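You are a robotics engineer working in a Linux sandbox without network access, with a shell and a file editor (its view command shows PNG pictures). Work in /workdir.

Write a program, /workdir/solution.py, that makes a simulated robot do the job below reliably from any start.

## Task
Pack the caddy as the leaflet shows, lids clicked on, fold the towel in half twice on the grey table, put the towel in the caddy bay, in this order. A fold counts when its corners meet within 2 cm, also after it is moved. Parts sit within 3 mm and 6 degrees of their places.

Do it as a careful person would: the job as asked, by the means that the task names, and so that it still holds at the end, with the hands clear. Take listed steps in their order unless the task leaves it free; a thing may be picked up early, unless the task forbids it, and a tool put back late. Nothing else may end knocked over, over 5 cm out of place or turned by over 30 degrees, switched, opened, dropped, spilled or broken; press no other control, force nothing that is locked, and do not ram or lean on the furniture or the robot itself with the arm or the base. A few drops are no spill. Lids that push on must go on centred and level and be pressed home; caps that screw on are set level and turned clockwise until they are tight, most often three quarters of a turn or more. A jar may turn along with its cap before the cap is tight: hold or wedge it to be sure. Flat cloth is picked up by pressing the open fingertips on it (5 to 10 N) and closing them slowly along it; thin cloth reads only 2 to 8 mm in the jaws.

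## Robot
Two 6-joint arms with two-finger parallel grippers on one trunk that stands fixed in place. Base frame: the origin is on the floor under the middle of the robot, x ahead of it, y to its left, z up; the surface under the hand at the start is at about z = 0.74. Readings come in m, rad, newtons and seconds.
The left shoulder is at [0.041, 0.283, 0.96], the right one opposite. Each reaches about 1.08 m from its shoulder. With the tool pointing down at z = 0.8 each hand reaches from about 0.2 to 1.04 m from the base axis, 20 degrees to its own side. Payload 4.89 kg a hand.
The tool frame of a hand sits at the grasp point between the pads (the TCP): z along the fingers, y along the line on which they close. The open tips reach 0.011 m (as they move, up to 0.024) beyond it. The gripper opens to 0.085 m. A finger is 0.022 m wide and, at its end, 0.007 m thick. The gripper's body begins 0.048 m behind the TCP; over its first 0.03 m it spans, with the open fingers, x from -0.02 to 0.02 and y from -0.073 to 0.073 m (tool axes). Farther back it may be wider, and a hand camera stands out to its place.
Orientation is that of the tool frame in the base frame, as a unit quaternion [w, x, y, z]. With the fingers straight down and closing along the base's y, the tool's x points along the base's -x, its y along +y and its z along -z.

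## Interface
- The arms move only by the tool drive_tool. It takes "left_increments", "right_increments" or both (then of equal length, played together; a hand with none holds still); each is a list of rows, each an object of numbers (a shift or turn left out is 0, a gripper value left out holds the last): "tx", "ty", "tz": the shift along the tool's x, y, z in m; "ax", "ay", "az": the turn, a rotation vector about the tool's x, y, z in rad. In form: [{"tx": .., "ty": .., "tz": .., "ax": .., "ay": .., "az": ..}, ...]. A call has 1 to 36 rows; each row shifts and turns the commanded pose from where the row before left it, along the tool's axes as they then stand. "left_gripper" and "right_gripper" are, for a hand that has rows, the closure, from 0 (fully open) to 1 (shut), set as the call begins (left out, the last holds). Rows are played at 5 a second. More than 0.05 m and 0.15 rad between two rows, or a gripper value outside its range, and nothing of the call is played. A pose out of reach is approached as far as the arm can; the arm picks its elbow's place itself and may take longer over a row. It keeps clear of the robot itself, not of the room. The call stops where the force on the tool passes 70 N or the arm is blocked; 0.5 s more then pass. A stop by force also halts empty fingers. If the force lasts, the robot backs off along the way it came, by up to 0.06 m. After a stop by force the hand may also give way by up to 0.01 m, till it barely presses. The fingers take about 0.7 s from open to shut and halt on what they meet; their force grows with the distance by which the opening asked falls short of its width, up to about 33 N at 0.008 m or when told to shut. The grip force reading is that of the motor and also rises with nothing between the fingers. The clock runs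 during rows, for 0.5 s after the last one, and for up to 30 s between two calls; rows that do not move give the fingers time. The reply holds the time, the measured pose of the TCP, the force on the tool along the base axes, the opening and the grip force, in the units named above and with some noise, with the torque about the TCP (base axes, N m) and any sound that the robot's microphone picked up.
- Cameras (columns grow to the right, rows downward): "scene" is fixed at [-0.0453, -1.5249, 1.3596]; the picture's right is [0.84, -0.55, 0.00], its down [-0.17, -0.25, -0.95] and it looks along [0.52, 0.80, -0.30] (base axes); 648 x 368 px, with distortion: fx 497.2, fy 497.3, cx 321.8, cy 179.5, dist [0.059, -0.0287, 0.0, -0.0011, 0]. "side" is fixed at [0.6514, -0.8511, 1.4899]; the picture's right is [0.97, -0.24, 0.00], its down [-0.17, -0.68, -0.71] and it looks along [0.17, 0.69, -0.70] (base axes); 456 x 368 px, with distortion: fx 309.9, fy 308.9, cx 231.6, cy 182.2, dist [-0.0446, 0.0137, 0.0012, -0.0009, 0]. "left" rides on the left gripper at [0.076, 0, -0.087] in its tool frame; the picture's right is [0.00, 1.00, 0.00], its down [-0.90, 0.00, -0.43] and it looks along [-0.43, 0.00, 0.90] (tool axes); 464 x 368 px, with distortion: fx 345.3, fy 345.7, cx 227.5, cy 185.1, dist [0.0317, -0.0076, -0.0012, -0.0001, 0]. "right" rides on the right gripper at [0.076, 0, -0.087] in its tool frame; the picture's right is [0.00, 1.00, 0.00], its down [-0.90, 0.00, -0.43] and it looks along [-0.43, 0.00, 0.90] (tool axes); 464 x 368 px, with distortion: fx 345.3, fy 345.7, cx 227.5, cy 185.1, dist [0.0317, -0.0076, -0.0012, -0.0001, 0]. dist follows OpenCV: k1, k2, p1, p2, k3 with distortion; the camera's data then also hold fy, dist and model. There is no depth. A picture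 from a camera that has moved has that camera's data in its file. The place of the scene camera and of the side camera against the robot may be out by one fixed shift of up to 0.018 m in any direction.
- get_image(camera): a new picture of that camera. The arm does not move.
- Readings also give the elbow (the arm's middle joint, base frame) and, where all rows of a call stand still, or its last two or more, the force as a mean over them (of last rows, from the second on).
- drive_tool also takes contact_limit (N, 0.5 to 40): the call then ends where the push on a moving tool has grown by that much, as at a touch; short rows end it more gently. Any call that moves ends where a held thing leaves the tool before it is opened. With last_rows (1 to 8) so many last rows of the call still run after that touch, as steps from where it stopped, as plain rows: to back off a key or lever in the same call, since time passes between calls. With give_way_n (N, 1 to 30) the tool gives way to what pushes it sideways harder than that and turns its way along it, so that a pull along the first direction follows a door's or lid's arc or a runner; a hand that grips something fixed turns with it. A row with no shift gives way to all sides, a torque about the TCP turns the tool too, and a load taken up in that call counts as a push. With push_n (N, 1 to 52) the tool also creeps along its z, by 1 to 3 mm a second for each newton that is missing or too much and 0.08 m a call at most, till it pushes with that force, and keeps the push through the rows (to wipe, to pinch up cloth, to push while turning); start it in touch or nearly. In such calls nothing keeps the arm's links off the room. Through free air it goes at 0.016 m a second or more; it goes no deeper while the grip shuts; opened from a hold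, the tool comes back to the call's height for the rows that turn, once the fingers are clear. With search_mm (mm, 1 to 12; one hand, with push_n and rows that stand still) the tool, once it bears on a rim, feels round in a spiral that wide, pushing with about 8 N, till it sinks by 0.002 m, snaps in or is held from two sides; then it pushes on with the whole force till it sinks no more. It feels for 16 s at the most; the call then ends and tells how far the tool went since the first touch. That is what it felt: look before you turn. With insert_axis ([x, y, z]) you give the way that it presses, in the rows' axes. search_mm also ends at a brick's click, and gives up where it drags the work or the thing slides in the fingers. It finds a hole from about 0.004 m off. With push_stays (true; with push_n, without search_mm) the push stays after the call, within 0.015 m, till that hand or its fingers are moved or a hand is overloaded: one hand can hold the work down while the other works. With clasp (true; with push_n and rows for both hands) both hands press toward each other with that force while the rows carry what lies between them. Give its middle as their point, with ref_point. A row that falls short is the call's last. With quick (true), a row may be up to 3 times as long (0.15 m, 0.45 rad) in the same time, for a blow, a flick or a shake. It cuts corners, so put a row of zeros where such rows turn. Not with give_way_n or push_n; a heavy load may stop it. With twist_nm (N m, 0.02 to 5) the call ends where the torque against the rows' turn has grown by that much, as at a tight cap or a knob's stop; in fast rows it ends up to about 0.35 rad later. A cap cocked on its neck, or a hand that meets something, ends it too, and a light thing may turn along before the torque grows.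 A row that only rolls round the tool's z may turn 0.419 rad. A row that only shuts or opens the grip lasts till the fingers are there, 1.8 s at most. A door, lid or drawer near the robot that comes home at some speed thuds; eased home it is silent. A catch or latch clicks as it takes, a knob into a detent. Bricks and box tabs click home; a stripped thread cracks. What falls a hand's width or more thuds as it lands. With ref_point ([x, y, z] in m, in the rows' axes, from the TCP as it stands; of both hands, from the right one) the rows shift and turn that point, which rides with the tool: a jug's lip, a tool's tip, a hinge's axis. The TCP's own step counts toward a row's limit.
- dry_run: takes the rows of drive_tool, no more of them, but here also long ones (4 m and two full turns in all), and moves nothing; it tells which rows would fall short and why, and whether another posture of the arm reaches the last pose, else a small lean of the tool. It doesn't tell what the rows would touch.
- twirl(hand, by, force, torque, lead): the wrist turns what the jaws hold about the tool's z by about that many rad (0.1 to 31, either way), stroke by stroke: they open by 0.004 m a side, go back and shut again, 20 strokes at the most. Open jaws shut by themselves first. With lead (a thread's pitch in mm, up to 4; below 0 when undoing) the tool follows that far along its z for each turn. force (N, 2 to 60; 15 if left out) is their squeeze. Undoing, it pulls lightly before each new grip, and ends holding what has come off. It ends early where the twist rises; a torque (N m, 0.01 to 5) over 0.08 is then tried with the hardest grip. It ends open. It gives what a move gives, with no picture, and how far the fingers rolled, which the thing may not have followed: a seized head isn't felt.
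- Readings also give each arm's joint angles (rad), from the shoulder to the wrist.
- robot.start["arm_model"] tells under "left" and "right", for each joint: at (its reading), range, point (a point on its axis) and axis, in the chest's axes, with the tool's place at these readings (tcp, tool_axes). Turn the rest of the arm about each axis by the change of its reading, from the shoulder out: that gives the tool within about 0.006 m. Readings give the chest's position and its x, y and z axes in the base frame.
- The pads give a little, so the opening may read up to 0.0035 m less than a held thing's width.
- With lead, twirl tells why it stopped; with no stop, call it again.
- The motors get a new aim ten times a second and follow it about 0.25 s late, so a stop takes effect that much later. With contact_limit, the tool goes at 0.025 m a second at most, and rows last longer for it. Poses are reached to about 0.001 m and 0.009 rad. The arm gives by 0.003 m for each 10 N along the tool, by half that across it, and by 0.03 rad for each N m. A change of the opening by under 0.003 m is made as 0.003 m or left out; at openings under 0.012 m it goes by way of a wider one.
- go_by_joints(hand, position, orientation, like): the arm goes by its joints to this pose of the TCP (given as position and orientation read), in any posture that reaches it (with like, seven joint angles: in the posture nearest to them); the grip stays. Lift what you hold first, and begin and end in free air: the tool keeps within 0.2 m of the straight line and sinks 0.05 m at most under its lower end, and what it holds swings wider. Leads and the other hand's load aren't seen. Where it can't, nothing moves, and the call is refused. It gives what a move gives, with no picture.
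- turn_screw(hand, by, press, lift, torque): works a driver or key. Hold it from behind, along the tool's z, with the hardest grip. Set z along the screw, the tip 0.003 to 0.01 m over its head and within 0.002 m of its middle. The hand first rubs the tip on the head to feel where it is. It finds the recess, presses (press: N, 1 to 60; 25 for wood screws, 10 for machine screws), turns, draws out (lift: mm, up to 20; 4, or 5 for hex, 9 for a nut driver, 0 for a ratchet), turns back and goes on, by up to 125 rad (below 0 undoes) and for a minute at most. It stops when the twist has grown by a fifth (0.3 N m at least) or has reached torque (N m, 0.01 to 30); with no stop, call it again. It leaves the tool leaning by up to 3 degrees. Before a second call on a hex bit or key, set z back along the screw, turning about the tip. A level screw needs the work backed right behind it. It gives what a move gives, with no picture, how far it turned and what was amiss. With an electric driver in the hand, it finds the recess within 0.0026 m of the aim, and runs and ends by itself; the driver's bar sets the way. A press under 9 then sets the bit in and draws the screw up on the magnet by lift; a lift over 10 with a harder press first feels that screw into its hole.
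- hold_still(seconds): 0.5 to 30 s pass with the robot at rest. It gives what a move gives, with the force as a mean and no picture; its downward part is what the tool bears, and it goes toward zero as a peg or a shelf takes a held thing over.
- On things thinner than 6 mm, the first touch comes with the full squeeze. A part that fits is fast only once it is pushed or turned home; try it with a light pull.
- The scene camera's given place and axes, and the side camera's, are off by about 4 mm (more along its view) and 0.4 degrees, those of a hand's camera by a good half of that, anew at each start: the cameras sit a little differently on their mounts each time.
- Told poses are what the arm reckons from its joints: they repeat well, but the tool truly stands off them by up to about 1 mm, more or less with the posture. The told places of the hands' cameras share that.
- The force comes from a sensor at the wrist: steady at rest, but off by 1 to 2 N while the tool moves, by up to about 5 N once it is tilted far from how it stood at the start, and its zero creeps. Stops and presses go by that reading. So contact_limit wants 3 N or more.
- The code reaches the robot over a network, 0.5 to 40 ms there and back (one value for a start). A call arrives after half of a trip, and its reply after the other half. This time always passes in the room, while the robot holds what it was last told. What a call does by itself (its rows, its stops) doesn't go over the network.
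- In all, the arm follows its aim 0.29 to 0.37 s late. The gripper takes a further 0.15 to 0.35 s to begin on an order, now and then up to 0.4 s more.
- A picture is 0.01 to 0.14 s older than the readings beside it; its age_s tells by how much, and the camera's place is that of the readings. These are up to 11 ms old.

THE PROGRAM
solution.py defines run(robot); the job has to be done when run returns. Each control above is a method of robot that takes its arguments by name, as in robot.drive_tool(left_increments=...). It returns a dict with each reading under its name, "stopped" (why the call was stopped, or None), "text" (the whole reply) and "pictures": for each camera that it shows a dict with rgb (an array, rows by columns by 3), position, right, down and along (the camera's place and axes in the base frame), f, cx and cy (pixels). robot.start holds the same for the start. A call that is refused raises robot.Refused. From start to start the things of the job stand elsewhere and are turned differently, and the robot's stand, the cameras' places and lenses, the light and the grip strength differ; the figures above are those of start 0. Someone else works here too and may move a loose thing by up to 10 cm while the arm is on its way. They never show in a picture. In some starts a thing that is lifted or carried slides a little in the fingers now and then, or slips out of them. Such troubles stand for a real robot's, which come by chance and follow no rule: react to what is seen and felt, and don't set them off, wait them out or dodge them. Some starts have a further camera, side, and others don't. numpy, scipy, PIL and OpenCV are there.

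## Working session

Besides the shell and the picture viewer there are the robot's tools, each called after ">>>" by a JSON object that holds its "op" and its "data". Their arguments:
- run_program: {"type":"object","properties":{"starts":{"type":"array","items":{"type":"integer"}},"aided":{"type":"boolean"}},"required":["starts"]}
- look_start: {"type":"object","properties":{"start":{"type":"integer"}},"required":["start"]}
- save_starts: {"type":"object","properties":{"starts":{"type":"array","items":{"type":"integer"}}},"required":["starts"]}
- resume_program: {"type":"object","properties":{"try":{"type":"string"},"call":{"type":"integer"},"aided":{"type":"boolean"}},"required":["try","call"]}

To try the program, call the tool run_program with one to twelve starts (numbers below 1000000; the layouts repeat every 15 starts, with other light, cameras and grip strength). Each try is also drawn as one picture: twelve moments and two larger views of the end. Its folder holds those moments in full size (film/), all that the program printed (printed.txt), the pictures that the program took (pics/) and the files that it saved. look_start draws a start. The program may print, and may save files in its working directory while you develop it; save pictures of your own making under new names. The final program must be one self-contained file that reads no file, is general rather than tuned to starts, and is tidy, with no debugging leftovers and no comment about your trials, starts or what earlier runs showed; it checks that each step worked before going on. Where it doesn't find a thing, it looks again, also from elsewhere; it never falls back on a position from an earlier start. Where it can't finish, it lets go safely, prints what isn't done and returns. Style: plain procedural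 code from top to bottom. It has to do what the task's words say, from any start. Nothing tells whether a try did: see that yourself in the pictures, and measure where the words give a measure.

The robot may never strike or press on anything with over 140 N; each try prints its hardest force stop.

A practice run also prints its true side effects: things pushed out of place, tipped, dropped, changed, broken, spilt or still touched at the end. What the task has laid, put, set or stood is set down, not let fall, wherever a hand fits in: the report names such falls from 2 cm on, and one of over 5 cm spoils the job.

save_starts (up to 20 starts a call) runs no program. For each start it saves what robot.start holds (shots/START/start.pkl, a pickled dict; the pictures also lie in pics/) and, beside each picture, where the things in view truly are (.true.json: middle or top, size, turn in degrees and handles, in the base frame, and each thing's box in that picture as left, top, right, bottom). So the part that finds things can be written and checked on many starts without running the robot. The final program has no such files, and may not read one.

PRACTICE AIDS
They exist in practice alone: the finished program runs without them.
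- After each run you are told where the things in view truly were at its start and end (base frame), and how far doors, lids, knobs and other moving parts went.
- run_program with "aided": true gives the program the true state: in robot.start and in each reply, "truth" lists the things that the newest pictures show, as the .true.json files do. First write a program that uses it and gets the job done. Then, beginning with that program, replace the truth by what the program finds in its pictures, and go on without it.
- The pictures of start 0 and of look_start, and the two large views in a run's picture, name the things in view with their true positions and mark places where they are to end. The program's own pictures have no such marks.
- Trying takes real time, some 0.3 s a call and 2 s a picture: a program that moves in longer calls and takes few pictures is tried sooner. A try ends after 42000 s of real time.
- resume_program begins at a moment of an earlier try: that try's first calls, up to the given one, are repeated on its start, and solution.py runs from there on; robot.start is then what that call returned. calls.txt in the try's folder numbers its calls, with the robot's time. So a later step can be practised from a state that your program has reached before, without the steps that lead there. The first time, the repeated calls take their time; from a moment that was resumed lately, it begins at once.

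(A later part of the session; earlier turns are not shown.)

```bash
cd /workdir; cat sub.py; cat src/c_vision.py
```

```text
def sub(f,a,b,n=1):
    s=open(f).read(); assert s.count(a)>=1,(f,a)
    if n==1: assert s.count(a)==1,(f,a,s.count(a))
    open(f,'w').write(s.replace(a,b))
def between(f,a,b,new):
    s=open(f).read(); i=s.index(a); j=s.index(b,i+1) if b else len(s); open(f,'w').write(s[:i]+new+s[j:])
A,B,C,P,R,S,T,Z=['src/%s.py'%n for n in('a_head','b_motion','c_vision','d_pack','d2_rescue','d3_steps','e_towel','z_run')]
# ---------------------------------------------------------------- seeing

def make_view(picture, hand, pose, opening):
    """A picture without distortion or colour cast, with its camera and what the fingers hide."""
    lens = np.array([[picture["f"], 0, picture["cx"]], [0, picture.get("fy", picture["f"]), picture["cy"]],
                     [0, 0, 1.0]])
    size = picture["rgb"].shape[1::-1]
    maps = cv2.initUndistortRectifyMap(lens, np.array(picture.get("dist", np.zeros(5)), float), None, lens,
                                       size, cv2.CV_32FC1)
    rgb = cv2.remap(picture["rgb"].astype(np.float32), *maps, cv2.INTER_CUBIC, borderMode=cv2.BORDER_REPLICATE)
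    view = {"hand": hand, "lens": lens, "size": size, "position": np.array(picture["position"], float),
            "axes": np.array([picture["right"], picture["down"], picture["along"]], float)}
    view["clear"] = np.zeros(size[::-1], np.uint8)
    view["clear"][3:-3, 3:-3] = 1
    for side in (-1, 1):
        finger = [(x * half, side * (opening / 2 + y), tip_reach(opening) + z) for x in (-1, 1)
                  for half, y, z in ((0.013, -0.002, 0.001), (0.013, 0.009, 0.001), (0.014, 0.021, -0.025),
                                     (0.018, 0.062 - opening / 3, -0.06), (0.013, -0.003, -0.06))]
        corners = project(view, pose[:3] + np.array(finger) @ tool_axes(pose).T)
        cv2.fillConvexPoly(view["clear"], cv2.convexHull(corners.astype(np.int32)), 0)
    if hand not in state["white"]:
        pixels = cv2.blur(rgb, (5, 5))[view["clear"] > 0]
        top = pixels.max(1)
        grey = np.median(pixels[(pixels.min(1) > 0.78 * top) & (top > 50) & (top < 235)], axis=0)
        state["white"][hand] = (grey / grey.mean()).astype(np.float32)
    view["rgb"] = np.maximum(rgb, 0) / state["white"][hand]
    view["grey"] = view["rgb"].mean(2)
    view["hsv"] = cv2.cvtColor(cv2.GaussianBlur(view["rgb"], (0, 0), 0.8), cv2.COLOR_RGB2HSV)
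    return view


def look(hand):
    picture = state["robot"].get_image(camera=hand)["pictures"][hand]
    return make_view(picture, hand, pose_of(hand), float(reading(hand, "opening")))


def camera(view):
    """Position and axes of the view's camera, put right by what is known of its mount."""
    mount = state["mount"][view["hand"]]
    return view["position"] + mount[:3] @ view["axes"], Rotation.from_rotvec(mount[3:]).as_matrix() @ view["axes"]


def project(view, points):
    position, axes = camera(view)
    seen = (np.asarray(points, float) - position) @ (view["lens"] @ axes).T
    return seen[..., :2] / np.maximum(seen[..., 2:], 0.01)


def on_level(view, pixels, z):
    """Where the lines of sight through pixels meet the level plane at height z."""
    position, axes = camera(view)
    pixels = np.asarray(pixels, float)
    sight = np.concatenate([pixels, np.ones_like(pixels[..., :1])], -1) @ np.linalg.inv(view["lens"] @ axes).T
    return (position + sight * (z - position[2]) / np.minimum(sight[..., 2:], -1e-6))[..., :2]


def sample(image, pixels):
    pixels = np.asarray(pixels, np.float32)
    flat = pixels.reshape(-1, pixels.shape[-2], 2)
    values = cv2.remap(image.astype(np.float32), flat[..., 0], flat[..., 1], cv2.INTER_LINEAR)
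    return values.reshape(pixels.shape[:-1] + image.shape[2:])


def plan_grid(middle, half_x, half_y, cell):
    """Table points as a picture: x grows with the row and y with the column."""
    xs, ys = (np.arange(-half, half, cell) for half in (half_x, half_y))
    return np.stack(np.meshgrid(xs + middle[0], ys + middle[1], indexing="ij"), -1)


def plan_view(view, image, grid, z):
    return sample(image, project(view, np.dstack([grid, np.full(grid.shape[:2], z)])))


def painted(view, colour, faint=False):
    """The mask of a colour; a faint one also counts where a sheen washes it out."""
    hue, tolerance, least, most = PAINT[colour]
    h, s, v = cv2.split(view["hsv"])
    return ((np.abs(wrapped(h - hue, 360)) < tolerance + 4 * faint) & (s > least * (1 - 0.4 * faint)) & (s <= most)
            & (v > 14) & (view["clear"] > 0)).astype(np.uint8)


def tint(view, colour):
    """How much of a colour each pixel has, in a measure that mixes evenly across a blurred edge."""
    pure = cv2.cvtColor(np.array([[[PAINT[colour][0], 1, 1]]], np.float32), cv2.COLOR_HSV2RGB)[0, 0]
    return view["rgb"] @ unit(pure - pure.mean())


def blobs(mask, least):
    """The pixels (column, row) of each patch of a mask, the largest first."""
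    count, labels, stats, _ = cv2.connectedComponentsWithStats(mask.astype(np.uint8))
    order = sorted(range(1, count), key=lambda k: -stats[k, cv2.CC_STAT_AREA])
    return [np.argwhere(labels == k)[:, ::-1] for k in order if stats[k, cv2.CC_STAT_AREA] >= least]


def disc_mean(image, radius):
    reach = int(np.ceil(radius))
    disc = (np.hypot(*np.mgrid[-reach:reach + 1, -reach:reach + 1]) <= radius).astype(np.float32)
    return cv2.filter2D(image.astype(np.float32), -1, disc / disc.sum(), borderType=cv2.BORDER_CONSTANT)


# A shape is a list of convex parts; each part is given by the closed loops that span it.

def loop(corners, spacing):
    corners = np.array(corners, float)
    return np.concatenate([np.linspace(a, b, max(1, int(length(b - a) / spacing)), endpoint=False)
                           for a, b in zip(corners, np.roll(corners, -1, 0))])


def box_part(x0, x1, y0, y1, heights, spacing):
    return [loop([(x0, y0, z), (x1, y0, z), (x1, y1, z), (x0, y1, z)], spacing) for z in heights]


def round_shape(profile):
    angles = np.arange(60) * np.pi / 30
    rings = [np.c_[radius * heading(angles).T, np.full(60, z)] for radius, z in profile]
    return [[a, b] for a, b in zip(rings, rings[1:])]


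def caddy_shape():
    return [box_part(-0.096, 0.1, -0.1375, 0.1375, (TABLE, BAY_TOP), 0.005),
            box_part(0.094, 0.165, -0.1375, 0.1375, (TABLE, ROW_TOP), 0.005),
            box_part(-0.064, 0.0134, -0.1925, -0.135, (TABLE, TABLE + 0.0125), 0.005)]


def bottle_shape(foot):
    profile = [(0.028, z) for z in np.arange(0.003, 0.065, 0.01)]
    profile += [(0.027, 0.072), (0.025, 0.087), (0.027, 0.102), (0.028, 0.112), (NECK / 2, 0.124),
                (NECK / 2, 0.132), (NECK / 2, BOTTLE_HEIGHT)]
    return round_shape([(radius, foot + z) for radius, z in profile])


def lid_shape(foot):
    return round_shape([(LID_WIDTH / 2, foot), (LID_WIDTH / 2, foot + LID_HEIGHT - 0.001)])


def display_shape(foot):
    return [box_part(DISPLAY_X - 0.0083, DISPLAY_X + 0.0083, -0.0174, 0.0174, [foot + WATCH_HEIGHT], 0.001)]


def divider_shape(foot):
    """The bright upper edge of a divider: its top and the two bevels."""
    edge = [(-0.0315, 0.056), (-0.0157, DIVIDER_HEIGHT), (0.0157, DIVIDER_HEIGHT), (0.0315, 0.056)]
    return [[loop([(x0, -0.0015, foot + z0), (x1, -0.0015, foot + z1), (x1, 0.0015, foot + z1),
                   (x0, 0.0015, foot + z0)], 0.0007)] for (x0, z0), (x1, z1) in zip(edge, edge[1:])]


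def outline(view, shape, place):
    """The points of a shape on its outline in a view, and the outward direction there."""
    fine = 3
    filled = np.zeros((view["size"][1] * fine, view["size"][0] * fine), np.uint8)
    points, ahead = [], []
    for part in shape:
        corners = (project(view, placed(place, np.concatenate(part))) + 0.5) * fine - 0.5
        cv2.fillConvexPoly(filled, cv2.convexHull(np.round(corners * 16).astype(np.int32)), 1, shift=4)
        for ring in part:
            points.append((ring + np.roll(ring, -1, 0)) / 2)
            ahead.append(np.roll(ring, -1, 0))
    points, ahead = np.concatenate(points), np.concatenate(ahead)
    pixels = project(view, placed(place, points))
    normals = unit(project(view, placed(place, ahead)) - pixels)[:, ::-1] * [1, -1]
    outer, inner = (sample(filled, (pixels + way * 0.7 * normals + 0.5) * fine - 0.5) > 0.5 for way in (1, -1))
    normals[outer] *= -1
    keep = (outer != inner) & (sample(view["clear"], pixels) > 0.99)
    return points[keep], pixels[keep], normals[keep]


def find_edges(view, colour, pixels, normals, search):
    """How far out along each normal the thing ends, in pixels; not a number where that isn't seen.

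    The thing is known by its colour or by being "light" or "dark" against what is around it.
    """
    steps = np.arange(-search - 2, search + 2.01, 0.5)
    lines = pixels[:, None] + steps[:, None] * normals[:, None]
    image = tint(view, colour) if colour in PAINT else view["grey"] * (1 if colour == "light" else -1)
    profile = sample(cv2.GaussianBlur(image, (0, 0), 0.7), lines)
    fall = (profile[:, :-2] - profile[:, 2:]) * (sample(view["clear"], lines)[:, 1:-1] > 0.99)
    if colour in PAINT:
        inside, outside = (sample(painted(view, colour, way < 0 and colour in COLOURS),
                                  lines[:, 1:-1] + way * 2.5 * normals[:, None]) for way in (-1, 1))
        allowed = (inside > 0.5) & (outside < 0.5)
    else:
        allowed = np.ones(fall.shape, bool)
    allowed[:, :2] = allowed[:, -2:] = False
    rows = np.arange(len(pixels))
    best = np.clip(np.argmax(fall * allowed, 1), 1, fall.shape[1] - 2)
    before, peak, after = (fall[rows, best + k] for k in (-1, 0, 1))
    offsets = steps[best + 1] + 0.25 * (after - before) / np.maximum(2 * peak - before - after, 1e-6)
    good = allowed[rows, best] & (peak >= np.maximum(before, after)) & (peak > (1.5 if colour in PAINT else 3.0))
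    return np.where(good, offsets - 0.3 * (colour in PAINT), np.nan)


def fit(views, shape, colour, place, searches=(12, 5, 2.5), free="xyh"):
    """Fit a shape's outline to the edges in views.

    What may change: x, y, the heading (h), the height (z) and the mount of the views' camera (m).
    Gives the place, the change of height and the share of the outline that lies on an edge.
    """
    hand = views[0]["hand"]
    values = np.array([*place, 0.0, *state["mount"][hand]])
    chosen = np.array([name in free for name in "xyhzmmmmmm"])
    expected = np.array([0.05, 0.05, 0.3, 0.02, 0.003, 0.003, 0.003, 0.006, 0.006, 0.006])
    centre = np.array([*place, 0.0, *np.zeros(6)])
    share = 0.0

    def misses(trial, marks):
        values[chosen] = trial
        state["mount"][hand] = values[4:].copy()
        return np.concatenate([((project(view, placed(values, points + [0, 0, values[3]])) - edges) * normals).sum(1)
                               for view, points, edges, normals in marks] + [((values - centre) / expected)[chosen]])

    for search in searches:
        marks, total = [], 0
        lifted = [[ring + [0, 0, values[3]] for ring in part] for part in shape]
        for view in views:
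            points, pixels, normals = outline(view, lifted, values)
            if len(points) < 10:
                continue
            offsets = find_edges(view, colour, pixels, normals, search)
            seen = ~np.isnan(offsets)
            total += len(points)
            marks.append((view, points[seen] - [0, 0, values[3]], (pixels + offsets[:, None] * normals)[seen],
                          normals[seen]))
        if sum(len(mark[1]) for mark in marks) < 12:
            return values[:3], values[3], 0.0
        best = least_squares(misses, values[chosen], args=(marks,), loss="cauchy", f_scale=search / 4,
                             x_scale=expected[chosen], max_nfev=25).x
        share = np.sum(np.abs(misses(best, marks)[:-chosen.sum()]) < 1.5) / total
    return values[:3], values[3], share


# ---------------------------------------------------------------- finding the things

def table_grid(cell):
    return plan_grid((0.87, -0.12), 0.3, 0.78, cell)


def compartment(colour, aside=(0.0, 0.0)):
    """The place of a bottle in the caddy's row."""
    y = (1.5 - state["order"].index(colour)) * PITCH
    return np.array([*placed(state["caddy"], np.add((ROW_X, y), aside)), state["caddy"][2]])


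def ground(point):
    """The height of the table, or of the caddy's floor, at a point."""
    point = relative(state["caddy"], point)
    inside = np.all(np.abs(point - (0.034, 0.0)) < (0.129, 0.136)) or np.all(np.abs(point - POCKET) < (0.036, 0.027))
    return CADDY_FLOOR if inside else TABLE


def under_leaflet(points, margin=0.0):
    """Which table points lie under or behind the leaflet, whose pictures look like the parts."""
    behind, aside = np.moveaxis(relative(state["leaflet"], points), -1, 0)
    return (behind > -margin) & (np.abs(aside) < 0.27)


def caddy_only(view):
    """The view without the bottles and lids that may stand before the caddy's outline."""
    covered = cv2.dilate(sum(painted(view, colour) for colour in COLOURS), np.ones((13, 13), np.uint8))
    return {**view, "clear": view["clear"] * (covered == 0)}


def past(view, solids):
    """The view without what solids, each given by its corners, hide in it."""
    clear = view["clear"].copy()
    for corners in solids:
        cv2.fillConvexPoly(clear, cv2.convexHull(np.clip(project(view, corners), -9999, 9999).astype(np.int32)), 0)
    return {**view, "clear": clear}


def past_bottles(view):
    """The view without what the bottles, where they are known, hide in it."""
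    solids = []
    for thing in BOTTLES:
        place = compartment(thing[1]) if thing in state["stowed"] else state["loose"].get(thing)
        if place is not None:
            top = LID_SEAT + LID_HEIGHT if ("lid", thing[1]) in state["stowed"] else CADDY_FLOOR + BOTTLE_HEIGHT
            solids.append(placed(place, np.concatenate(round_shape([(0.032, TABLE), (0.032, top)])[0])))
    return past(view, solids)


def find_step(view, place, half_x, half_y):
    """How strongly the table plane turns lighter along a line across a place's heading, and where that line is."""
    grid = placed(place, plan_grid((0.0, 0.0), half_x, half_y, 0.0005))
    grey, clear = (plan_view(view, image, grid, TABLE) for image in (view["grey"], view["clear"]))
    steps = np.median(np.log((grey[6:] + 8) / (grey[:-6] + 8)) * (clear[6:] * clear[:-6] > 0.99), 1)
    return steps.max(), *grid[3 + np.argmax(steps), grid.shape[1] // 2], place[2]


def find_table_edge(view):
    """The x of the table's near edge, where the dark floor ends in a view from over the table."""
    return find_step(view, (*(state["caddy"][:2] - (0.2, 0.0)), 0.0), 0.1, 0.2)[1]


def find_leaflet(view):
    """The middle of the leaflet's white lower edge behind the rack, heading away from the robot."""
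    middle = state["rack"][:2] + (0.105, -0.075)
    step, *place = max(find_step(view, (*middle, angle), 0.04, 0.13) for angle in np.arange(-8, 9) * DEGREE)
    return np.array(place) if step > 0.12 else None


def find_caddy(view):
    """The caddy's place: blue just inside its outline and not just outside."""
    view, grid, guesses = caddy_only(view), table_grid(0.005), []
    blue, clear = (plan_view(view, image, grid, TABLE + 0.03) for image in (painted(view, "blue"), view["clear"]))
    for angle in np.arange(-30, 31, 4) * DEGREE:
        points = relative((0.0, 0.0, angle), plan_grid((0.0, 0.0), 0.25, 0.25, 0.005))
        outside = (np.abs(points - (0.0345, 0.0)) - (0.1305, 0.1375)).max(-1)
        scores = cv2.filter2D(2 * blue - clear, -1, -np.sign(outside) * (np.abs(outside) < 0.03),
                              borderType=cv2.BORDER_CONSTANT)
        guesses.append((scores.max(), *grid[np.unravel_index(np.argmax(scores), scores.shape)], angle))
    place, _, share = fit([view], caddy_shape(), "blue", max(guesses)[1:], (16, 10, 5, 2.5))
    return place if share > 0.55 and len(outline(view, caddy_shape(), place)[0]) > 80 else None


def round_part(kind, foot):
    return bottle_shape(foot) if kind == "bottle" else lid_shape(foot)


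def find_round(views, kind, colour):
    """The place of the upright bottle of a colour, or of its lid outside the caddy's bottle row."""
    cell = 0.003
    grid = table_grid(cell)
    views = [past_bottles(view) if kind == "lid" else view for view in views]
    inside, seen, around = np.zeros((3, *grid.shape[:2]))
    for view in views:
        mask = painted(view, colour)
        for z in ((0.015, 0.045, 0.075, 0.11, 0.135) if kind == "bottle" else (0.01,)):
            paint, clear = (plan_view(view, image, grid, TABLE + z) for image in (mask, view["clear"]))
            inside += disc_mean(paint, 0.022 / cell)
            seen += disc_mean(clear, 0.022 / cell)
            if kind == "lid":
                around += (25 * disc_mean(paint, 0.04 / cell) - 16 * disc_mean(paint, 0.032 / cell)) / 9
    score = (inside - 2 * around) / (seen + (1.0 if kind == "bottle" else 0.2))
    if kind == "lid":
        score[np.all(np.abs(relative(state["caddy"], grid) - (ROW_X, 0.0)) < (0.05, 0.15), axis=-1)] = 0
    score[under_leaflet(grid)] = 0
    for _ in range(3):
        point = grid[np.unravel_index(np.argmax(score), score.shape)]
        if score.max() < 0.4:
            break
        score[length(grid - point) < 0.03] = 0
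        shape = round_part(kind, ground(point))
        for view in sorted(views, key=lambda view: -len(outline(view, shape, (*point, 0.0))[0])):
            place, _, share = fit([view], shape, colour, (*point, 0.0), (8, 4, 2.5), "xy")
            if share > 0.5 and length(place[:2] - point) < 0.015:
                return place
    return None


def find_watch(view, foot=TABLE):
    """The stopwatch's place, heading toward its buttons: a light display off the middle of a black case."""
    view, grid = past_bottles(view), table_grid(0.0015)
    grey, clear = (plan_view(view, image, grid, foot + WATCH_HEIGHT) for image in (view["grey"], view["clear"]))
    red = plan_view(view, tint(view, "red") * painted(view, "red"), grid, foot + WATCH_HEIGHT / 2)
    dark = cv2.morphologyEx(grey, cv2.MORPH_OPEN, cv2.getStructuringElement(cv2.MORPH_ELLIPSE, (15, 15)))
    found = []
    for patch in blobs((grey > 1.7 * dark + 12) & (clear > 0.99) & ~under_leaflet(grid), 130):
        middle, sides, angle = cv2.minAreaRect(grid[patch[:, 1], patch[:, 0]].astype(np.float32))
        if not (0.028 < max(sides) < 0.042 and 0.011 < min(sides) < 0.024) or clear[length(grid - middle) < 0.035].mean() < 0.9:
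            continue
        angle = angle * DEGREE + (np.pi / 2 if sides[0] > sides[1] else 0.0)
        signs = []
        for way in (angle, angle + np.pi):
            ahead, aside = np.moveaxis(relative((*middle, way), grid), -1, 0)
            buttons = np.hypot(ahead - 0.024, np.abs(aside) - 0.0105) < 0.005
            beyond_case = (np.abs(ahead - 0.034) < 0.004) & (np.abs(aside) < 0.01)
            signs.append(red[buttons].max(initial=0) + grey[beyond_case].sum() / 70)
        angle += np.pi * np.argmax(signs)
        place, _, share = fit([view], display_shape(foot), "light",
                              (*(middle - DISPLAY_X * heading(angle)), wrapped(angle)), (4, 2.5))
        if share > 0.7:
            found.append((max(signs) - min(signs), place))
    return max(found, key=lambda item: item[0])[1] if found else None


def find_rack(view):
    """The place of the wooden rack behind the caddy, heading along its grooves."""
    grid = table_grid(0.002)
    wood = plan_view(view, painted(view, "brown"), grid, TABLE + 0.015) > 0.5
    wood = cv2.morphologyEx(wood.astype(np.uint8), cv2.MORPH_CLOSE, np.ones((9, 9), np.uint8))
    for patch in blobs(cv2.morphologyEx(wood, cv2.MORPH_OPEN, np.ones((9, 9), np.uint8)), 400):
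        middle, sides, angle = cv2.minAreaRect(grid[patch[:, 1], patch[:, 0]].astype(np.float32))
        if 0.06 < max(sides) < 0.13 and 0.025 < min(sides) < 0.07:
            return np.array([*middle, wrapped(angle * DEGREE + (np.pi / 2 if sides[0] > sides[1] else 0.0), np.pi)])
    return None


def find_dividers(view, rack):
    """The places of the dividers in a view along the rack: thin light edges of a known course."""
    xs = np.linspace(-0.03, 0.03, 21)
    course = np.c_[xs, 0 * xs, CADDY_FLOOR + DIVIDER_HEIGHT - np.maximum(np.abs(xs) - 0.0157, 0) * 1.27]
    grid = plan_grid((0.0, 0.0), 0.036, 0.06, 0.001)
    grey = cv2.GaussianBlur(view["grey"], (0, 0), 1.0)
    angles = rack[2] + np.arange(-12, 13, 3) * DEGREE
    scores = []
    for angle in angles:
        points = np.pad(placed(rack, grid), ((0, 0), (0, 0), (0, 1)))[:, :, None] + placed((0, 0, angle), course)
        across = np.array([*(0.0035 * heading(angle + np.pi / 2)), 0.0])
        edge, *flanks = (sample(grey, project(view, points + side * across)) for side in (0, -1, 1))
        scores.append(np.tanh(5 * (edge / (np.maximum(*flanks) + 1) - 1)).mean(-1))
    scores, found = np.array(scores), []
    for _ in range(3):
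        k, row, column = np.unravel_index(np.argmax(scores), scores.shape)
        if scores[k, row, column] < 0.25:
            break
        scores[:, np.abs(grid[..., 1] - grid[row, column, 1]) < 0.025] = 0
        place, _, share = fit([view], divider_shape(CADDY_FLOOR), "light", (*placed(rack, grid[row, column]), angles[k]),
                              (3, 2, 1.5))
        if share > 0.5:
            found.append(place)
    return sorted(found, key=lambda place: place[1])


def towel_plan(view, cell, z=TABLE + 0.005):
    """A plan of the table, and in it the mask of the towel and of what the view shows."""
    grid = plan_grid((0.8, 0.0), 0.35, 0.7, cell)
    mask = painted(view, "pink") & ((view["hsv"][..., 1] < 0.62) | (painted(view, "red") == 0))
    cloth, clear = (plan_view(view, image, grid, z) for image in (mask, view["clear"]))
    return grid, cv2.morphologyEx((cloth > 0.5).astype(np.uint8), cv2.MORPH_OPEN, np.ones((3, 3), np.uint8)), clear > 0.99


def find_towel(view, cell):
    """Points all over the towel."""
    grid, cloth, _ = towel_plan(view, cell)
    patches = blobs(cloth, 0.008 / cell ** 2)
    return grid[patches[0][:, 1], patches[0][:, 0]] if patches else None


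def towel_outline(view, z=TABLE + 0.005):
    """The towel's outline, anticlockwise in steps of a millimetre, and which of its points are truly seen."""
    grid, cloth, clear = towel_plan(view, 0.001, z)
    contours = cv2.findContours(cloth, cv2.RETR_EXTERNAL, cv2.CHAIN_APPROX_NONE)[0]
    contour = max(contours, key=cv2.contourArea, default=None)
    if contour is None or cv2.contourArea(contour) < 600:
        raise Trouble("can't see the towel")
    columns, rows = contour[:, 0].T
    points = uniform_filter1d(grid[rows, columns], 3, axis=0, mode="wrap")
    seen = cv2.erode(clear.astype(np.uint8), np.ones((7, 7), np.uint8))[rows, columns] > 0
    gone = np.concatenate([[0.0], np.cumsum(length(np.diff(points, axis=0)))])
    index = np.searchsorted(gone, np.arange(0.0, gone[-1], 0.001))
    return points[index], seen[index]


def towel_corners(points, seen, span=40):
    """The outward corners of an outline: the tip, the two edges' ways from it, its angle and its crookedness."""
    before, after = np.roll(points, span // 2, 0) - points, np.roll(points, -(span // 2), 0) - points
    angles = (bearing(before.T) - bearing(after.T)) % (2 * np.pi)
    corners = []
    for k in np.flatnonzero((angles < 135 * DEGREE) & (angles <= minimum_filter1d(angles, span, mode="wrap"))):
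        sides = [np.take(np.arange(len(points)), k + way * np.arange(6, span), mode="wrap") for way in (1, -1)]
        sides = [points[side[seen[side]]] for side in sides]
        if not seen[k] or min(map(len, sides)) < 12:
            continue
        lines = [np.linalg.svd(side - side.mean(0), full_matrices=False) for side in sides]
        ways = np.array([axes[0] * np.sign(axes[0] @ (side.mean(0) - points[k])) for side, (_, _, axes) in zip(sides, lines)])
        normals = np.array([axes[1] for _, _, axes in lines])
        tip = np.linalg.lstsq(normals, [normal @ side.mean(0) for normal, side in zip(normals, sides)], rcond=None)[0]
        corners.append({"tip": tip if length(tip - points[k]) < 0.006 else points[k], "ways": ways,
                        "angle": np.arccos(np.clip(ways[0] @ ways[1], -1, 1)), "index": k,
                        "crooked": max(spread[1] for _, spread, _ in lines) / np.sqrt(span) + length(tip - points[k]) / 5})
    return corners


def square_corner(points, seen, way, reach=0.066):
    """Where two edges of an outline meet, toward a diagonal way; the tip itself may curl and isn't used."""
    offsets = np.abs(points - points[np.argmax(points @ way)])
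    edges = [seen & (offsets[:, k] < 0.45 * reach) & (np.abs(offsets[:, 1 - k] / reach - 0.7) < 0.3) for k in (0, 1)]
    if not all(edge.any() for edge in edges):
        raise Trouble("a corner of the towel isn't square")
    return np.array([np.median(points[edge, k]) for k, edge in enumerate(edges)])


def dog_eared(points, seen, way):
    """Whether the tip of an outline's corner, toward a diagonal way, is missing because it is turned in."""
    corner = square_corner(points, seen, way)
    return ((corner - points[length(points - corner) < 0.06]) @ unit(np.array(way))).min() > 0.0165


def ledge(view, z, corner, along, inward):
    """How far lower layers of the folded towel stand out under the top one, along an edge from its outline's corner."""
    light, cloth = np.log(cv2.GaussianBlur(view["grey"], (0, 0), 0.7) + 8), painted(view, "pink")
    depths, runs = np.arange(0.0, 0.04, 0.0005), np.arange(0.0, 0.038, 0.001)[:, None, None]
    widest = 0.0
    for slant in np.arange(-0.2, 0.21, 0.025):
        points = corner + (0.022 + runs) * along + (depths[:, None] + slant * runs) * inward
        profile, inside = (plan_view(view, image, points, z) for image in (light, cloth))
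        lines = np.abs(np.median(2 * profile[:, 3:-3] - profile[:, :-6] - profile[:, 6:], axis=0)) * inside[:, :-6].min(0)
        widest = max(widest, (depths[3:-3][lines > 0.04] - 0.0045).max(initial=0.0))
    return widest


def read_leaflet(view):
    """The colours of the four round bottle tops in the leaflet's plan, from the robot's left."""
    blue = painted(view, "blue") | (view["grey"] < 0.45 * np.percentile(view["grey"], 90))
    spots = []
    for colour in COLOURS:
        hue, tolerance = PAINT[colour][:2]
        h, s, _ = cv2.split(view["hsv"])
        for patch in blobs((np.abs(wrapped(h - hue, 360)) < tolerance + 2) & (s > 0.45) & (view["clear"] > 0), 50):
            middle, radius = cv2.minEnclosingCircle(patch.astype(np.float32))
            ring = np.array(middle) + (1.2 * radius + 1) * heading(np.arange(24) * np.pi / 12).T
            if len(patch) > 0.55 * np.pi * radius ** 2 and sample(blue, ring).mean() > 0.5:
                spots.append((colour, np.array(middle), radius))
    for _, middle, radius in spots:
        row = [(on_level(view, pixel, TABLE)[1], colour) for colour, pixel, _ in spots
               if length(pixel - middle) < 9.5 * radius and abs(pixel[1] - middle[1]) < 1.5 * radius]
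        if sorted(colour for _, colour in row) == sorted(COLOURS):
            return [colour for _, colour in sorted(row, reverse=True)]
    return None
```

```bash
cd /workdir; sed -n 1,330p src/d_pack.py
```

```text
# ---------------------------------------------------------------- keeping clear

def slot(y):
    """The place of a divider in the caddy's row."""
    return np.array([*placed(state["caddy"], (ROW_X, y)), state["caddy"][2]])


def filled_slots():
    return [slot(y) for y in state["filled"]]


def obstacles(without=None):
    """What stands on the table, as rounded upright blocks: x, y, heading, half sides, rounding, top."""
    caddy, rack, leaflet = state["caddy"], state["rack"], state["leaflet"]
    parts = [(-0.0945, 0.0, 0.002, 0.1375, BAY_TOP), (0.0, 0.136, 0.096, 0.002, BAY_TOP),
             (0.0, -0.136, 0.096, 0.002, BAY_TOP), (*POCKET, 0.039, 0.03, TABLE + 0.0125)]
    for side in (-1, 1):
        parts += [(ROW_X + side * 0.034, 0.0, 0.002, 0.1375, ROW_TOP), (ROW_X, side * 0.136, 0.0355, 0.002, ROW_TOP)]
    blocks = [(*placed(caddy, part[:2]), caddy[2], *part[2:4], 0.0, part[4]) for part in parts]
    blocks += [(*place, 0.028, 0.0015, 0.0, CADDY_FLOOR + DIVIDER_HEIGHT) for place in state["racked"] + filled_slots()]
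    blocks.append((*rack, 0.02, 0.047, 0.0, RACK_TOP))
    blocks += [(*placed(leaflet, (0.1 + behind, 0.0)), leaflet[2], 0.1, 0.25, 0.0, TABLE + height)
               for behind, height in ((0.0, 0.03), (0.02, 0.1), (0.05, 0.3))]
    blocks += [(*place, *SIZES[thing[0]][:3], ground(place) + SIZES[thing[0]][3])
               for thing, place in state["loose"].items() if thing != without]
    for kind, colour in state["stowed"]:
        if kind in ("bottle", "lid"):
            radius, top = (0.028, CADDY_FLOOR + BOTTLE_HEIGHT) if kind == "bottle" else (0.02, LID_SEAT + SPOUT_TOP)
            blocks.append((*compartment(colour), 0.0, 0.0, radius, top))
    blocks += [(*point, 0.0, 0.0, 0.0, 0.02, TABLE + 0.05) for point in state["towel"]]
    return np.array(blocks)


def beside(blocks, points):
    """How far each point is from each block, seen from above."""
    offsets = points[..., None, :2] - blocks[:, :2]
    sides = np.stack([(offsets * heading(blocks[:, 2] + turn).T).sum(-1) for turn in (0.0, np.pi / 2)], -1)
    return length(np.maximum(np.abs(sides) - blocks[:, 3:5], 0.0)) - blocks[:, 5]


def off_table(points):
    """How far points are above the table or before its edge."""
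    return np.maximum(points[:, 2] - TABLE, state["edge"] - points[:, 0])


def hand_balls(opening):
    """The hand as balls (x, y, z, radius) in the tool frame; the last eight are the fingertips."""
    tip = tip_reach(opening)
    balls = [(0.0, 0.0, -0.09, 0.042), (0.0, 0.0, -0.14, 0.045), (0.0, 0.0, -0.19, 0.05), (0.0, 0.0, -0.242, 0.06),
             (0.082, 0.0, -0.095, 0.028), (0.045, 0.0, -0.115, 0.02)]
    for side in (-1, 1):
        balls += [(0.0, side * 0.05, -0.063, 0.023), (0.0, side * (opening / 4 + 0.031), -0.036, 0.017),
                  (0.0, side * (opening / 2 + 0.01), tip - 0.032, 0.013)]
    balls += [(x, side * (opening / 2 + 0.0035), tip - z, 0.005) for side in (-1, 1) for x in (-0.007, 0.007)
              for z in (0.004, 0.016)]
    return np.array(balls)


def clearance(blocks, hand, pose, opening):
    """The least room between the hand with its wrist and the things or the table."""
    balls = hand_balls(opening)
    points = np.vstack([wrist_joints(hand, pose)[1:], pose[:3] + balls[:, :3] @ tool_axes(pose).T])
    radii = np.array([0.06, 0.06, *balls[:, 3]])
    level, above = beside(blocks, points), points[:, 2:] - blocks[:, 6]
    apart = np.where((level > 0) & (above > 0), np.hypot(level, above), np.maximum(level, above)).min(1)
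    return min((apart - radii).min(), (off_table(points) - radii)[:-8].min())


def least_heights(poses, margin):
    """How high the TCP has to be at each pose to pass over everything, also if the load sags in the fingers."""
    held = state["held"]
    blocks, own = obstacles(held["thing"]), hand_balls(held["width"])[:-4]
    blocks, balls = blocks[beside(blocks, poses).min(0) < 0.25], np.vstack([own, held["load"]])
    offsets = balls[:, :3] @ np.swapaxes(tool_axes(poses), 1, 2)
    near = beside(blocks, poses[:, None, :3] + offsets) < balls[:, 3:] + margin
    under = np.r_[own[:, 3] - 0.015, np.zeros(len(held["load"]))] - offsets[..., 2]
    return (np.where(near, blocks[:, 6] + 0.03, 0.0).max(-1, initial=TABLE + 0.021) + under).max(-1)


def grips(hand, width):
    """Whether the fingers have halted on something of this width."""
    return max(width - 0.006, 0.0005) < reading(hand, "opening") < width + 0.006


def carry(goal):
    """Take what a hand holds to a pose: low over the table, and round the things rather than over them."""
    hand = state["held"]["hand"]
    start = pose_of(hand)

    def poses_at(points):
        gone, left = length(points - start[:2]), length(points - goal[:2])
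        poses = start + np.outer(gone / (gone + left + 1e-9), goal - start)
        poses[:, :2] = points
        return poses

    grid = plan_grid((start + goal) / 2, *(np.abs(goal - start)[:2] / 2 + 0.16), 0.01)
    points = grid.reshape(-1, 2)
    heights = np.concatenate([least_heights(poses_at(line), 0.02) for line in grid])
    too_far = length(points - PAN_AXIS[hand][:2]) - length(np.array([start, goal])[:, :2] - PAN_AXIS[hand][:2]).max()
    toll = 40 * (heights - heights.min()) + 100 * np.maximum(too_far, 0) + 100 * np.maximum(0.66 - points[:, 0], 0)
    first, last = (np.argmin(length(points - pose[:2])) for pose in (start, goal))
    links = cKDTree(points).query_pairs(0.015, output_type="ndarray").T
    costs = length(points[links[0]] - points[links[1]]) * (1 + toll[links].mean(0))
    onward = dijkstra(coo_matrix((costs, links), shape=(len(points),) * 2), False, last, True)[1]
    way = [first]
    while way[-1] != last:
        way.append(onward[way[-1]])
    way = np.array([start[:2]] * 3 + list(points[way[1:-1]]) + [goal[:2]] * 3)
    poses = poses_at(np.vstack([start[:2], uniform_filter1d(way, 5, axis=0, mode="nearest")[1:-1], goal[:2]]))
    heights = maximum_filter1d(least_heights(poses, 0.008), 3)
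    heights[-1] = max(heights[-1], goal[2])
    apart = length(poses[:, None, :2] - poses[:, :2])
    poses[:, 2] = (heights - 2 * apart).max(1)
    step = 0.016 if state["held"]["thing"][0] == "bottle" else 0.03
    move(hand, *(within_reach(hand, pose, 0.004) for pose in [*poses[:-1:2], poses[-1]]), step=step, rest=1)
    if not grips(hand, state["held"]["width"]):
        note_slip()


def travel(hand, goal, height=0.96, **options):
    """Take an empty hand to a pose by way of a height at which it clears everything."""
    here = pose_of(hand)
    ways = [within_reach(hand, at_height(pose, height)) for pose in (here, goal) if pose[2] < height - 0.005]
    move(hand, *ways, goal, **options)


def overview_pose(hand):
    return pose_at((0.62, 0.30, 1.2), -35 * DEGREE, 5 * DEGREE) if hand == "left" else pose_at((0.7, -0.4, 1.2))


# ---------------------------------------------------------------- taking stock

def lookouts():
    """Poses from which the right hand's camera sees the table, part by part."""
    return [pose_at((x, y, z), yaw * DEGREE, tilt * DEGREE) for x, y, z, yaw, tilt in (
        (0.70, -0.45, 1.2, 0, 0), (0.74, -0.16, 1.18, 0, 10), (0.72, -0.66, 1.18, 0, 5), (0.84, -0.3, 1.1, 20, 10),
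        (0.66, -0.08, 1.15, 35, 10), (0.92, -0.45, 1.05, -90, 0), (0.92, -0.45, 1.05, 90, 0), (0.6, -0.35, 1.25, 0, -10))]


def view_from(pose):
    travel("right", within_reach("right", pose), rest=2, opening=FULL_OPENING)
    return look("right")


def search_for(name, finder, first=()):
    """Look from one pose after another until the finder makes out its thing."""
    for pose in [*first, *lookouts()]:
        found = finder(view_from(pose))
        if found is not None:
            return found
    raise Trouble(f"can't find the {name}")


def above_caddy(yaw=0.0):
    middle = placed(state["caddy"], (0.04, -0.01))
    return pose_at((*(middle - 0.04 * heading(yaw)), 1.1), yaw)


def calibrate():
    """See the caddy from three sides and from close by, and learn from it how the right camera sits."""
    views = []
    for pose in (above_caddy(np.pi / 2), above_caddy(), above_caddy(-np.pi / 2),
                 pose_at((*placed(state["caddy"], (0.1, 0.0)), 0.97), -np.pi / 2),
                 pose_at((*placed(state["caddy"], (0.1, 0.0)), 0.97), state["caddy"][2])):
        move("right", pose, rest=2)
        views.append(look("right"))
    place, _, share = fit(views, caddy_shape(), "blue", state["caddy"], (12, 6, 3, 2), "xyhm")
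    if share < 0.6:
        state["mount"]["right"] = np.zeros(6)
        raise Trouble("the views of the caddy don't agree")
    state["caddy"] = place
    state["edge"] = np.mean([find_table_edge(view) for view in (views[0], views[2])])


def track_caddy(view):
    """Make sure, as far as a view shows it, that the caddy stands where it was; a good view measures it anew."""
    view = caddy_only(view)
    view["clear"] = view["clear"] * (cv2.GaussianBlur(view["grey"], (0, 0), 3) > 30)
    shown = len(outline(view, caddy_shape(), state["caddy"])[0])
    place, _, share = fit([view], caddy_shape(), "blue", state["caddy"], (8, 4, 2.5))
    note("track", place - state["caddy"], shown, share)
    if shown > 30 and share < 0.25:
        raise Trouble("the caddy isn't where it was seen")
    if shown > 45 and share > 0.75:
        state["caddy"] = place


def refind_caddy():
    state["caddy"] = search_for("caddy", find_caddy, [above_caddy()])


def locate(things):
    """Look over the table until the things are seen, noting all that lies about; gives those that were."""
    views, seen = [look("left")], set()
    towel = find_towel(views[0], 0.025)
    if towel is not None:
        state["towel"] = towel
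    for pose in lookouts()[1:]:
        views = [view_from(pose), *views[-2:]]
        for thing in [*BOTTLES, *LIDS, WATCH]:
            if thing not in state["stowed"] | seen and thing not in state["fallen"]:
                place = find_watch(views[0]) if thing == WATCH else find_round(views, *thing)
                if place is not None:
                    state["loose"][thing] = place
                    seen.add(thing)
        if seen.issuperset(things) and state["stowed"].union(state["loose"]).issuperset([*BOTTLES, *LIDS, WATCH]):
            break
    return [thing for thing in things if thing in seen]


# ---------------------------------------------------------------- dividers

def holding_divider(place, above=0.0):
    """The pose of the hand that holds an upright divider by its faces."""
    tilt = state["held"]["tilt"] if state["held"] else 15 * DEGREE
    return tips_at((*place[:2], CADDY_FLOOR + DIVIDER_HEIGHT - DIVIDER_GRIP + above), place[2], tilt, 0.003)


def racked_dividers():
    rack = state["rack"]
    side_view = pose_at((*placed(rack, (-0.02, 0.0)), 0.94), rack[2] - np.pi / 2)
    return find_dividers(view_from(side_view), rack)


def pick_divider(place):
    """Take a divider out of the rack and lift it clear of the others; False if it doesn't stand right in its groove."""
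    grasp = holding_divider(place)
    move("right", within_reach("right", at_height(grasp, 0.94)), raised(grasp, 0.04), opening=0.02, rest=1)
    again, _, share = fit([look("right")], divider_shape(CADDY_FLOOR), "light", place, (4, 2.5), "y")
    if share < 0.35 or length(again[:2] - place[:2]) > 0.002:
        state["fallen"][DIVIDER] = place
        return False
    if feel("right", grasp, 6.0):
        raise Trouble("the fingers met something over the rack")
    settle("right", grasp)
    if not 0.0005 < set_jaws("right", 0.0) < 0.006:
        set_jaws("right", 0.02)
        raise Trouble("missed the divider")
    state["held"] = {"hand": "right", "thing": DIVIDER, "opening": 0.016, "tilt": 15 * DEGREE, "groove": place}
    move("right", raised(grasp, 0.03), within_reach("right", raised(grasp, 0.088), 0.004), step=0.02)
    return True


def lower_divider(seat, rim):
    """Feel the held divider into the slot at a place, whose rim has this height, and let it go there."""
    entry = rim - CADDY_FLOOR
    for aside in ((0, 0), (-2, 0), (2, 0), (-4, 0), (4, 0), (0, -1.7), (0, 1.7), (-6, 0), (6, 0)):
        place = (*placed(seat, np.array(aside) / 1000), seat[2])
        move("right", at_height(pose_of("right"), holding_divider(place, entry + 0.008)[2]),
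             holding_divider(place, entry + 0.008), rest=1)
        settle("right", holding_divider(place, entry + 0.008))
        feel("right", holding_divider(place, entry - 0.012), 6.0, 0.002)
        note("divider at", aside, (pose_of("right") - holding_divider(seat, entry))[:3] * 1000, reading("right", "force"))
        if pose_of("right")[2] < holding_divider(place, entry - 0.0045)[2]:
            break
    else:
        raise Trouble("the divider doesn't enter its slot")
    feel("right", holding_divider(place, -0.006), 10.0, 0.005)
    if pose_of("right")[2] > holding_divider(seat, 0.0015)[2]:
        wait(["right"], 10, push_n=20, insert_axis=[float(value) for value in -tool_axes(pose_of("right"))[2]])
    short = pose_of("right")[2] - holding_divider(seat)[2]
    note("divider short", short, reading("right", "force"))
    if short > entry - 0.012:
        raise Trouble("the divider sticks in its slot")
    release()
    move("right", at_height(pose_of("right"), 0.87))
    return short


def press_divider(seat):
    """Press a divider home with the shut fingers on its top; True if it is down."""
    top = tips_at((*seat[:2], CADDY_FLOOR + DIVIDER_HEIGHT), seat[2], 0.0, 0.0)
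    move("right", raised(top, 0.06), opening=0.0, rest=3)
    feel("right", raised(top, -0.006), 8.0, 0.004)
    note("divider top", pose_of("right")[2] - top[2])
    for push in (20, 35):
        if pose_of("right")[2] > top[2] + 0.0015:
            wait(["right"], 10, push_n=push)
    down = pose_of("right")[2] < top[2] + 0.002
    move("right", raised(top, 0.06))
    return down


# ---------------------------------------------------------------- picking up and setting down

def in_tool(pose, lie):
    """A lie as seen from the tool frame of a pose: the grip."""
    return np.linalg.inv(lie_of(tool_axes(pose), pose[:3])) @ lie


def tilt_in(grip):
    """The tilt of a hand with this grip when the thing is upright."""
    return np.arctan2(-grip[0, 2], -grip[2, 2])


def grasp_for(thing, place, yaw, tilt):
    """The pose that grasps a thing, the opening to come with and the width to be found."""
    point = place[:2]
    if thing[0] == "bottle":
        width = LID_WIDTH if ("lid", thing[1]) in state["stowed"] else NECK
        opening = 0.06
        ahead, z = 0.009 * np.sin(tilt), 0.127 + 0.009 * np.sin(tilt) ** 2
    elif thing[0] == "lid":
        opening, width = 0.066, LID_WIDTH
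        ahead, z = 0.012 * np.sin(tilt), 0.003 + 0.011 * abs(np.sin(tilt))
    else:
        across = abs(wrapped(yaw - place[2], np.pi)) < np.pi / 4
        opening, width = (0.066, WATCH_WIDTH) if across else (0.078, WATCH_LENGTH)
        ahead, z = 0.0, 0.003 + 0.011 * abs(np.sin(tilt)) if across or tilt else 0.0145
    return tips_at((*(point + ahead * heading(yaw)), ground(place) + z), yaw, tilt, width), opening, width


def plan_grasp(thing):
    """The cost, hand, yaw and tilt of the best grasp on a thing, and whether it can go into the caddy so."""
    place, blocks, plans = state["loose"][thing], obstacles(thing), []
    for hand in HANDS:
        outward = outward_yaw(hand, place)
        if thing == WATCH:
            ways = [(wrapped(place[2] + k * np.pi / 2), tilt) for k in range(4) for tilt in range(-48, 49, 8)]
        else:
            ways = [(outward + turn * DEGREE, tilt) for turn in range(-90, 91, 15)
                    for tilt in (0, 8, 16, 24, 32, 40, 44, 48, 52, 56, 60)]
            ways += [(outward + turn * DEGREE, -tilt) for turn in (-155, 155) for tilt in range(24, 61, 4)]
        for yaw, tilt in ways:
            pose, opening, width = grasp_for(thing, place, yaw, tilt * DEGREE)
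            spare = min(spare_reach(hand, pose), spare_reach(hand, backed(pose, 0.045)))
            if spare < 0.005 or abs(yaw) > 170 * DEGREE:
                continue
            room = min(clearance(blocks, hand, backed(pose, back), opening) for back in (0.0, 0.025, 0.05))
            direct = hand == "right" and (0 <= tilt <= 40 if thing[0] == "bottle" else tilt == 0 and width != WATCH_WIDTH)
```

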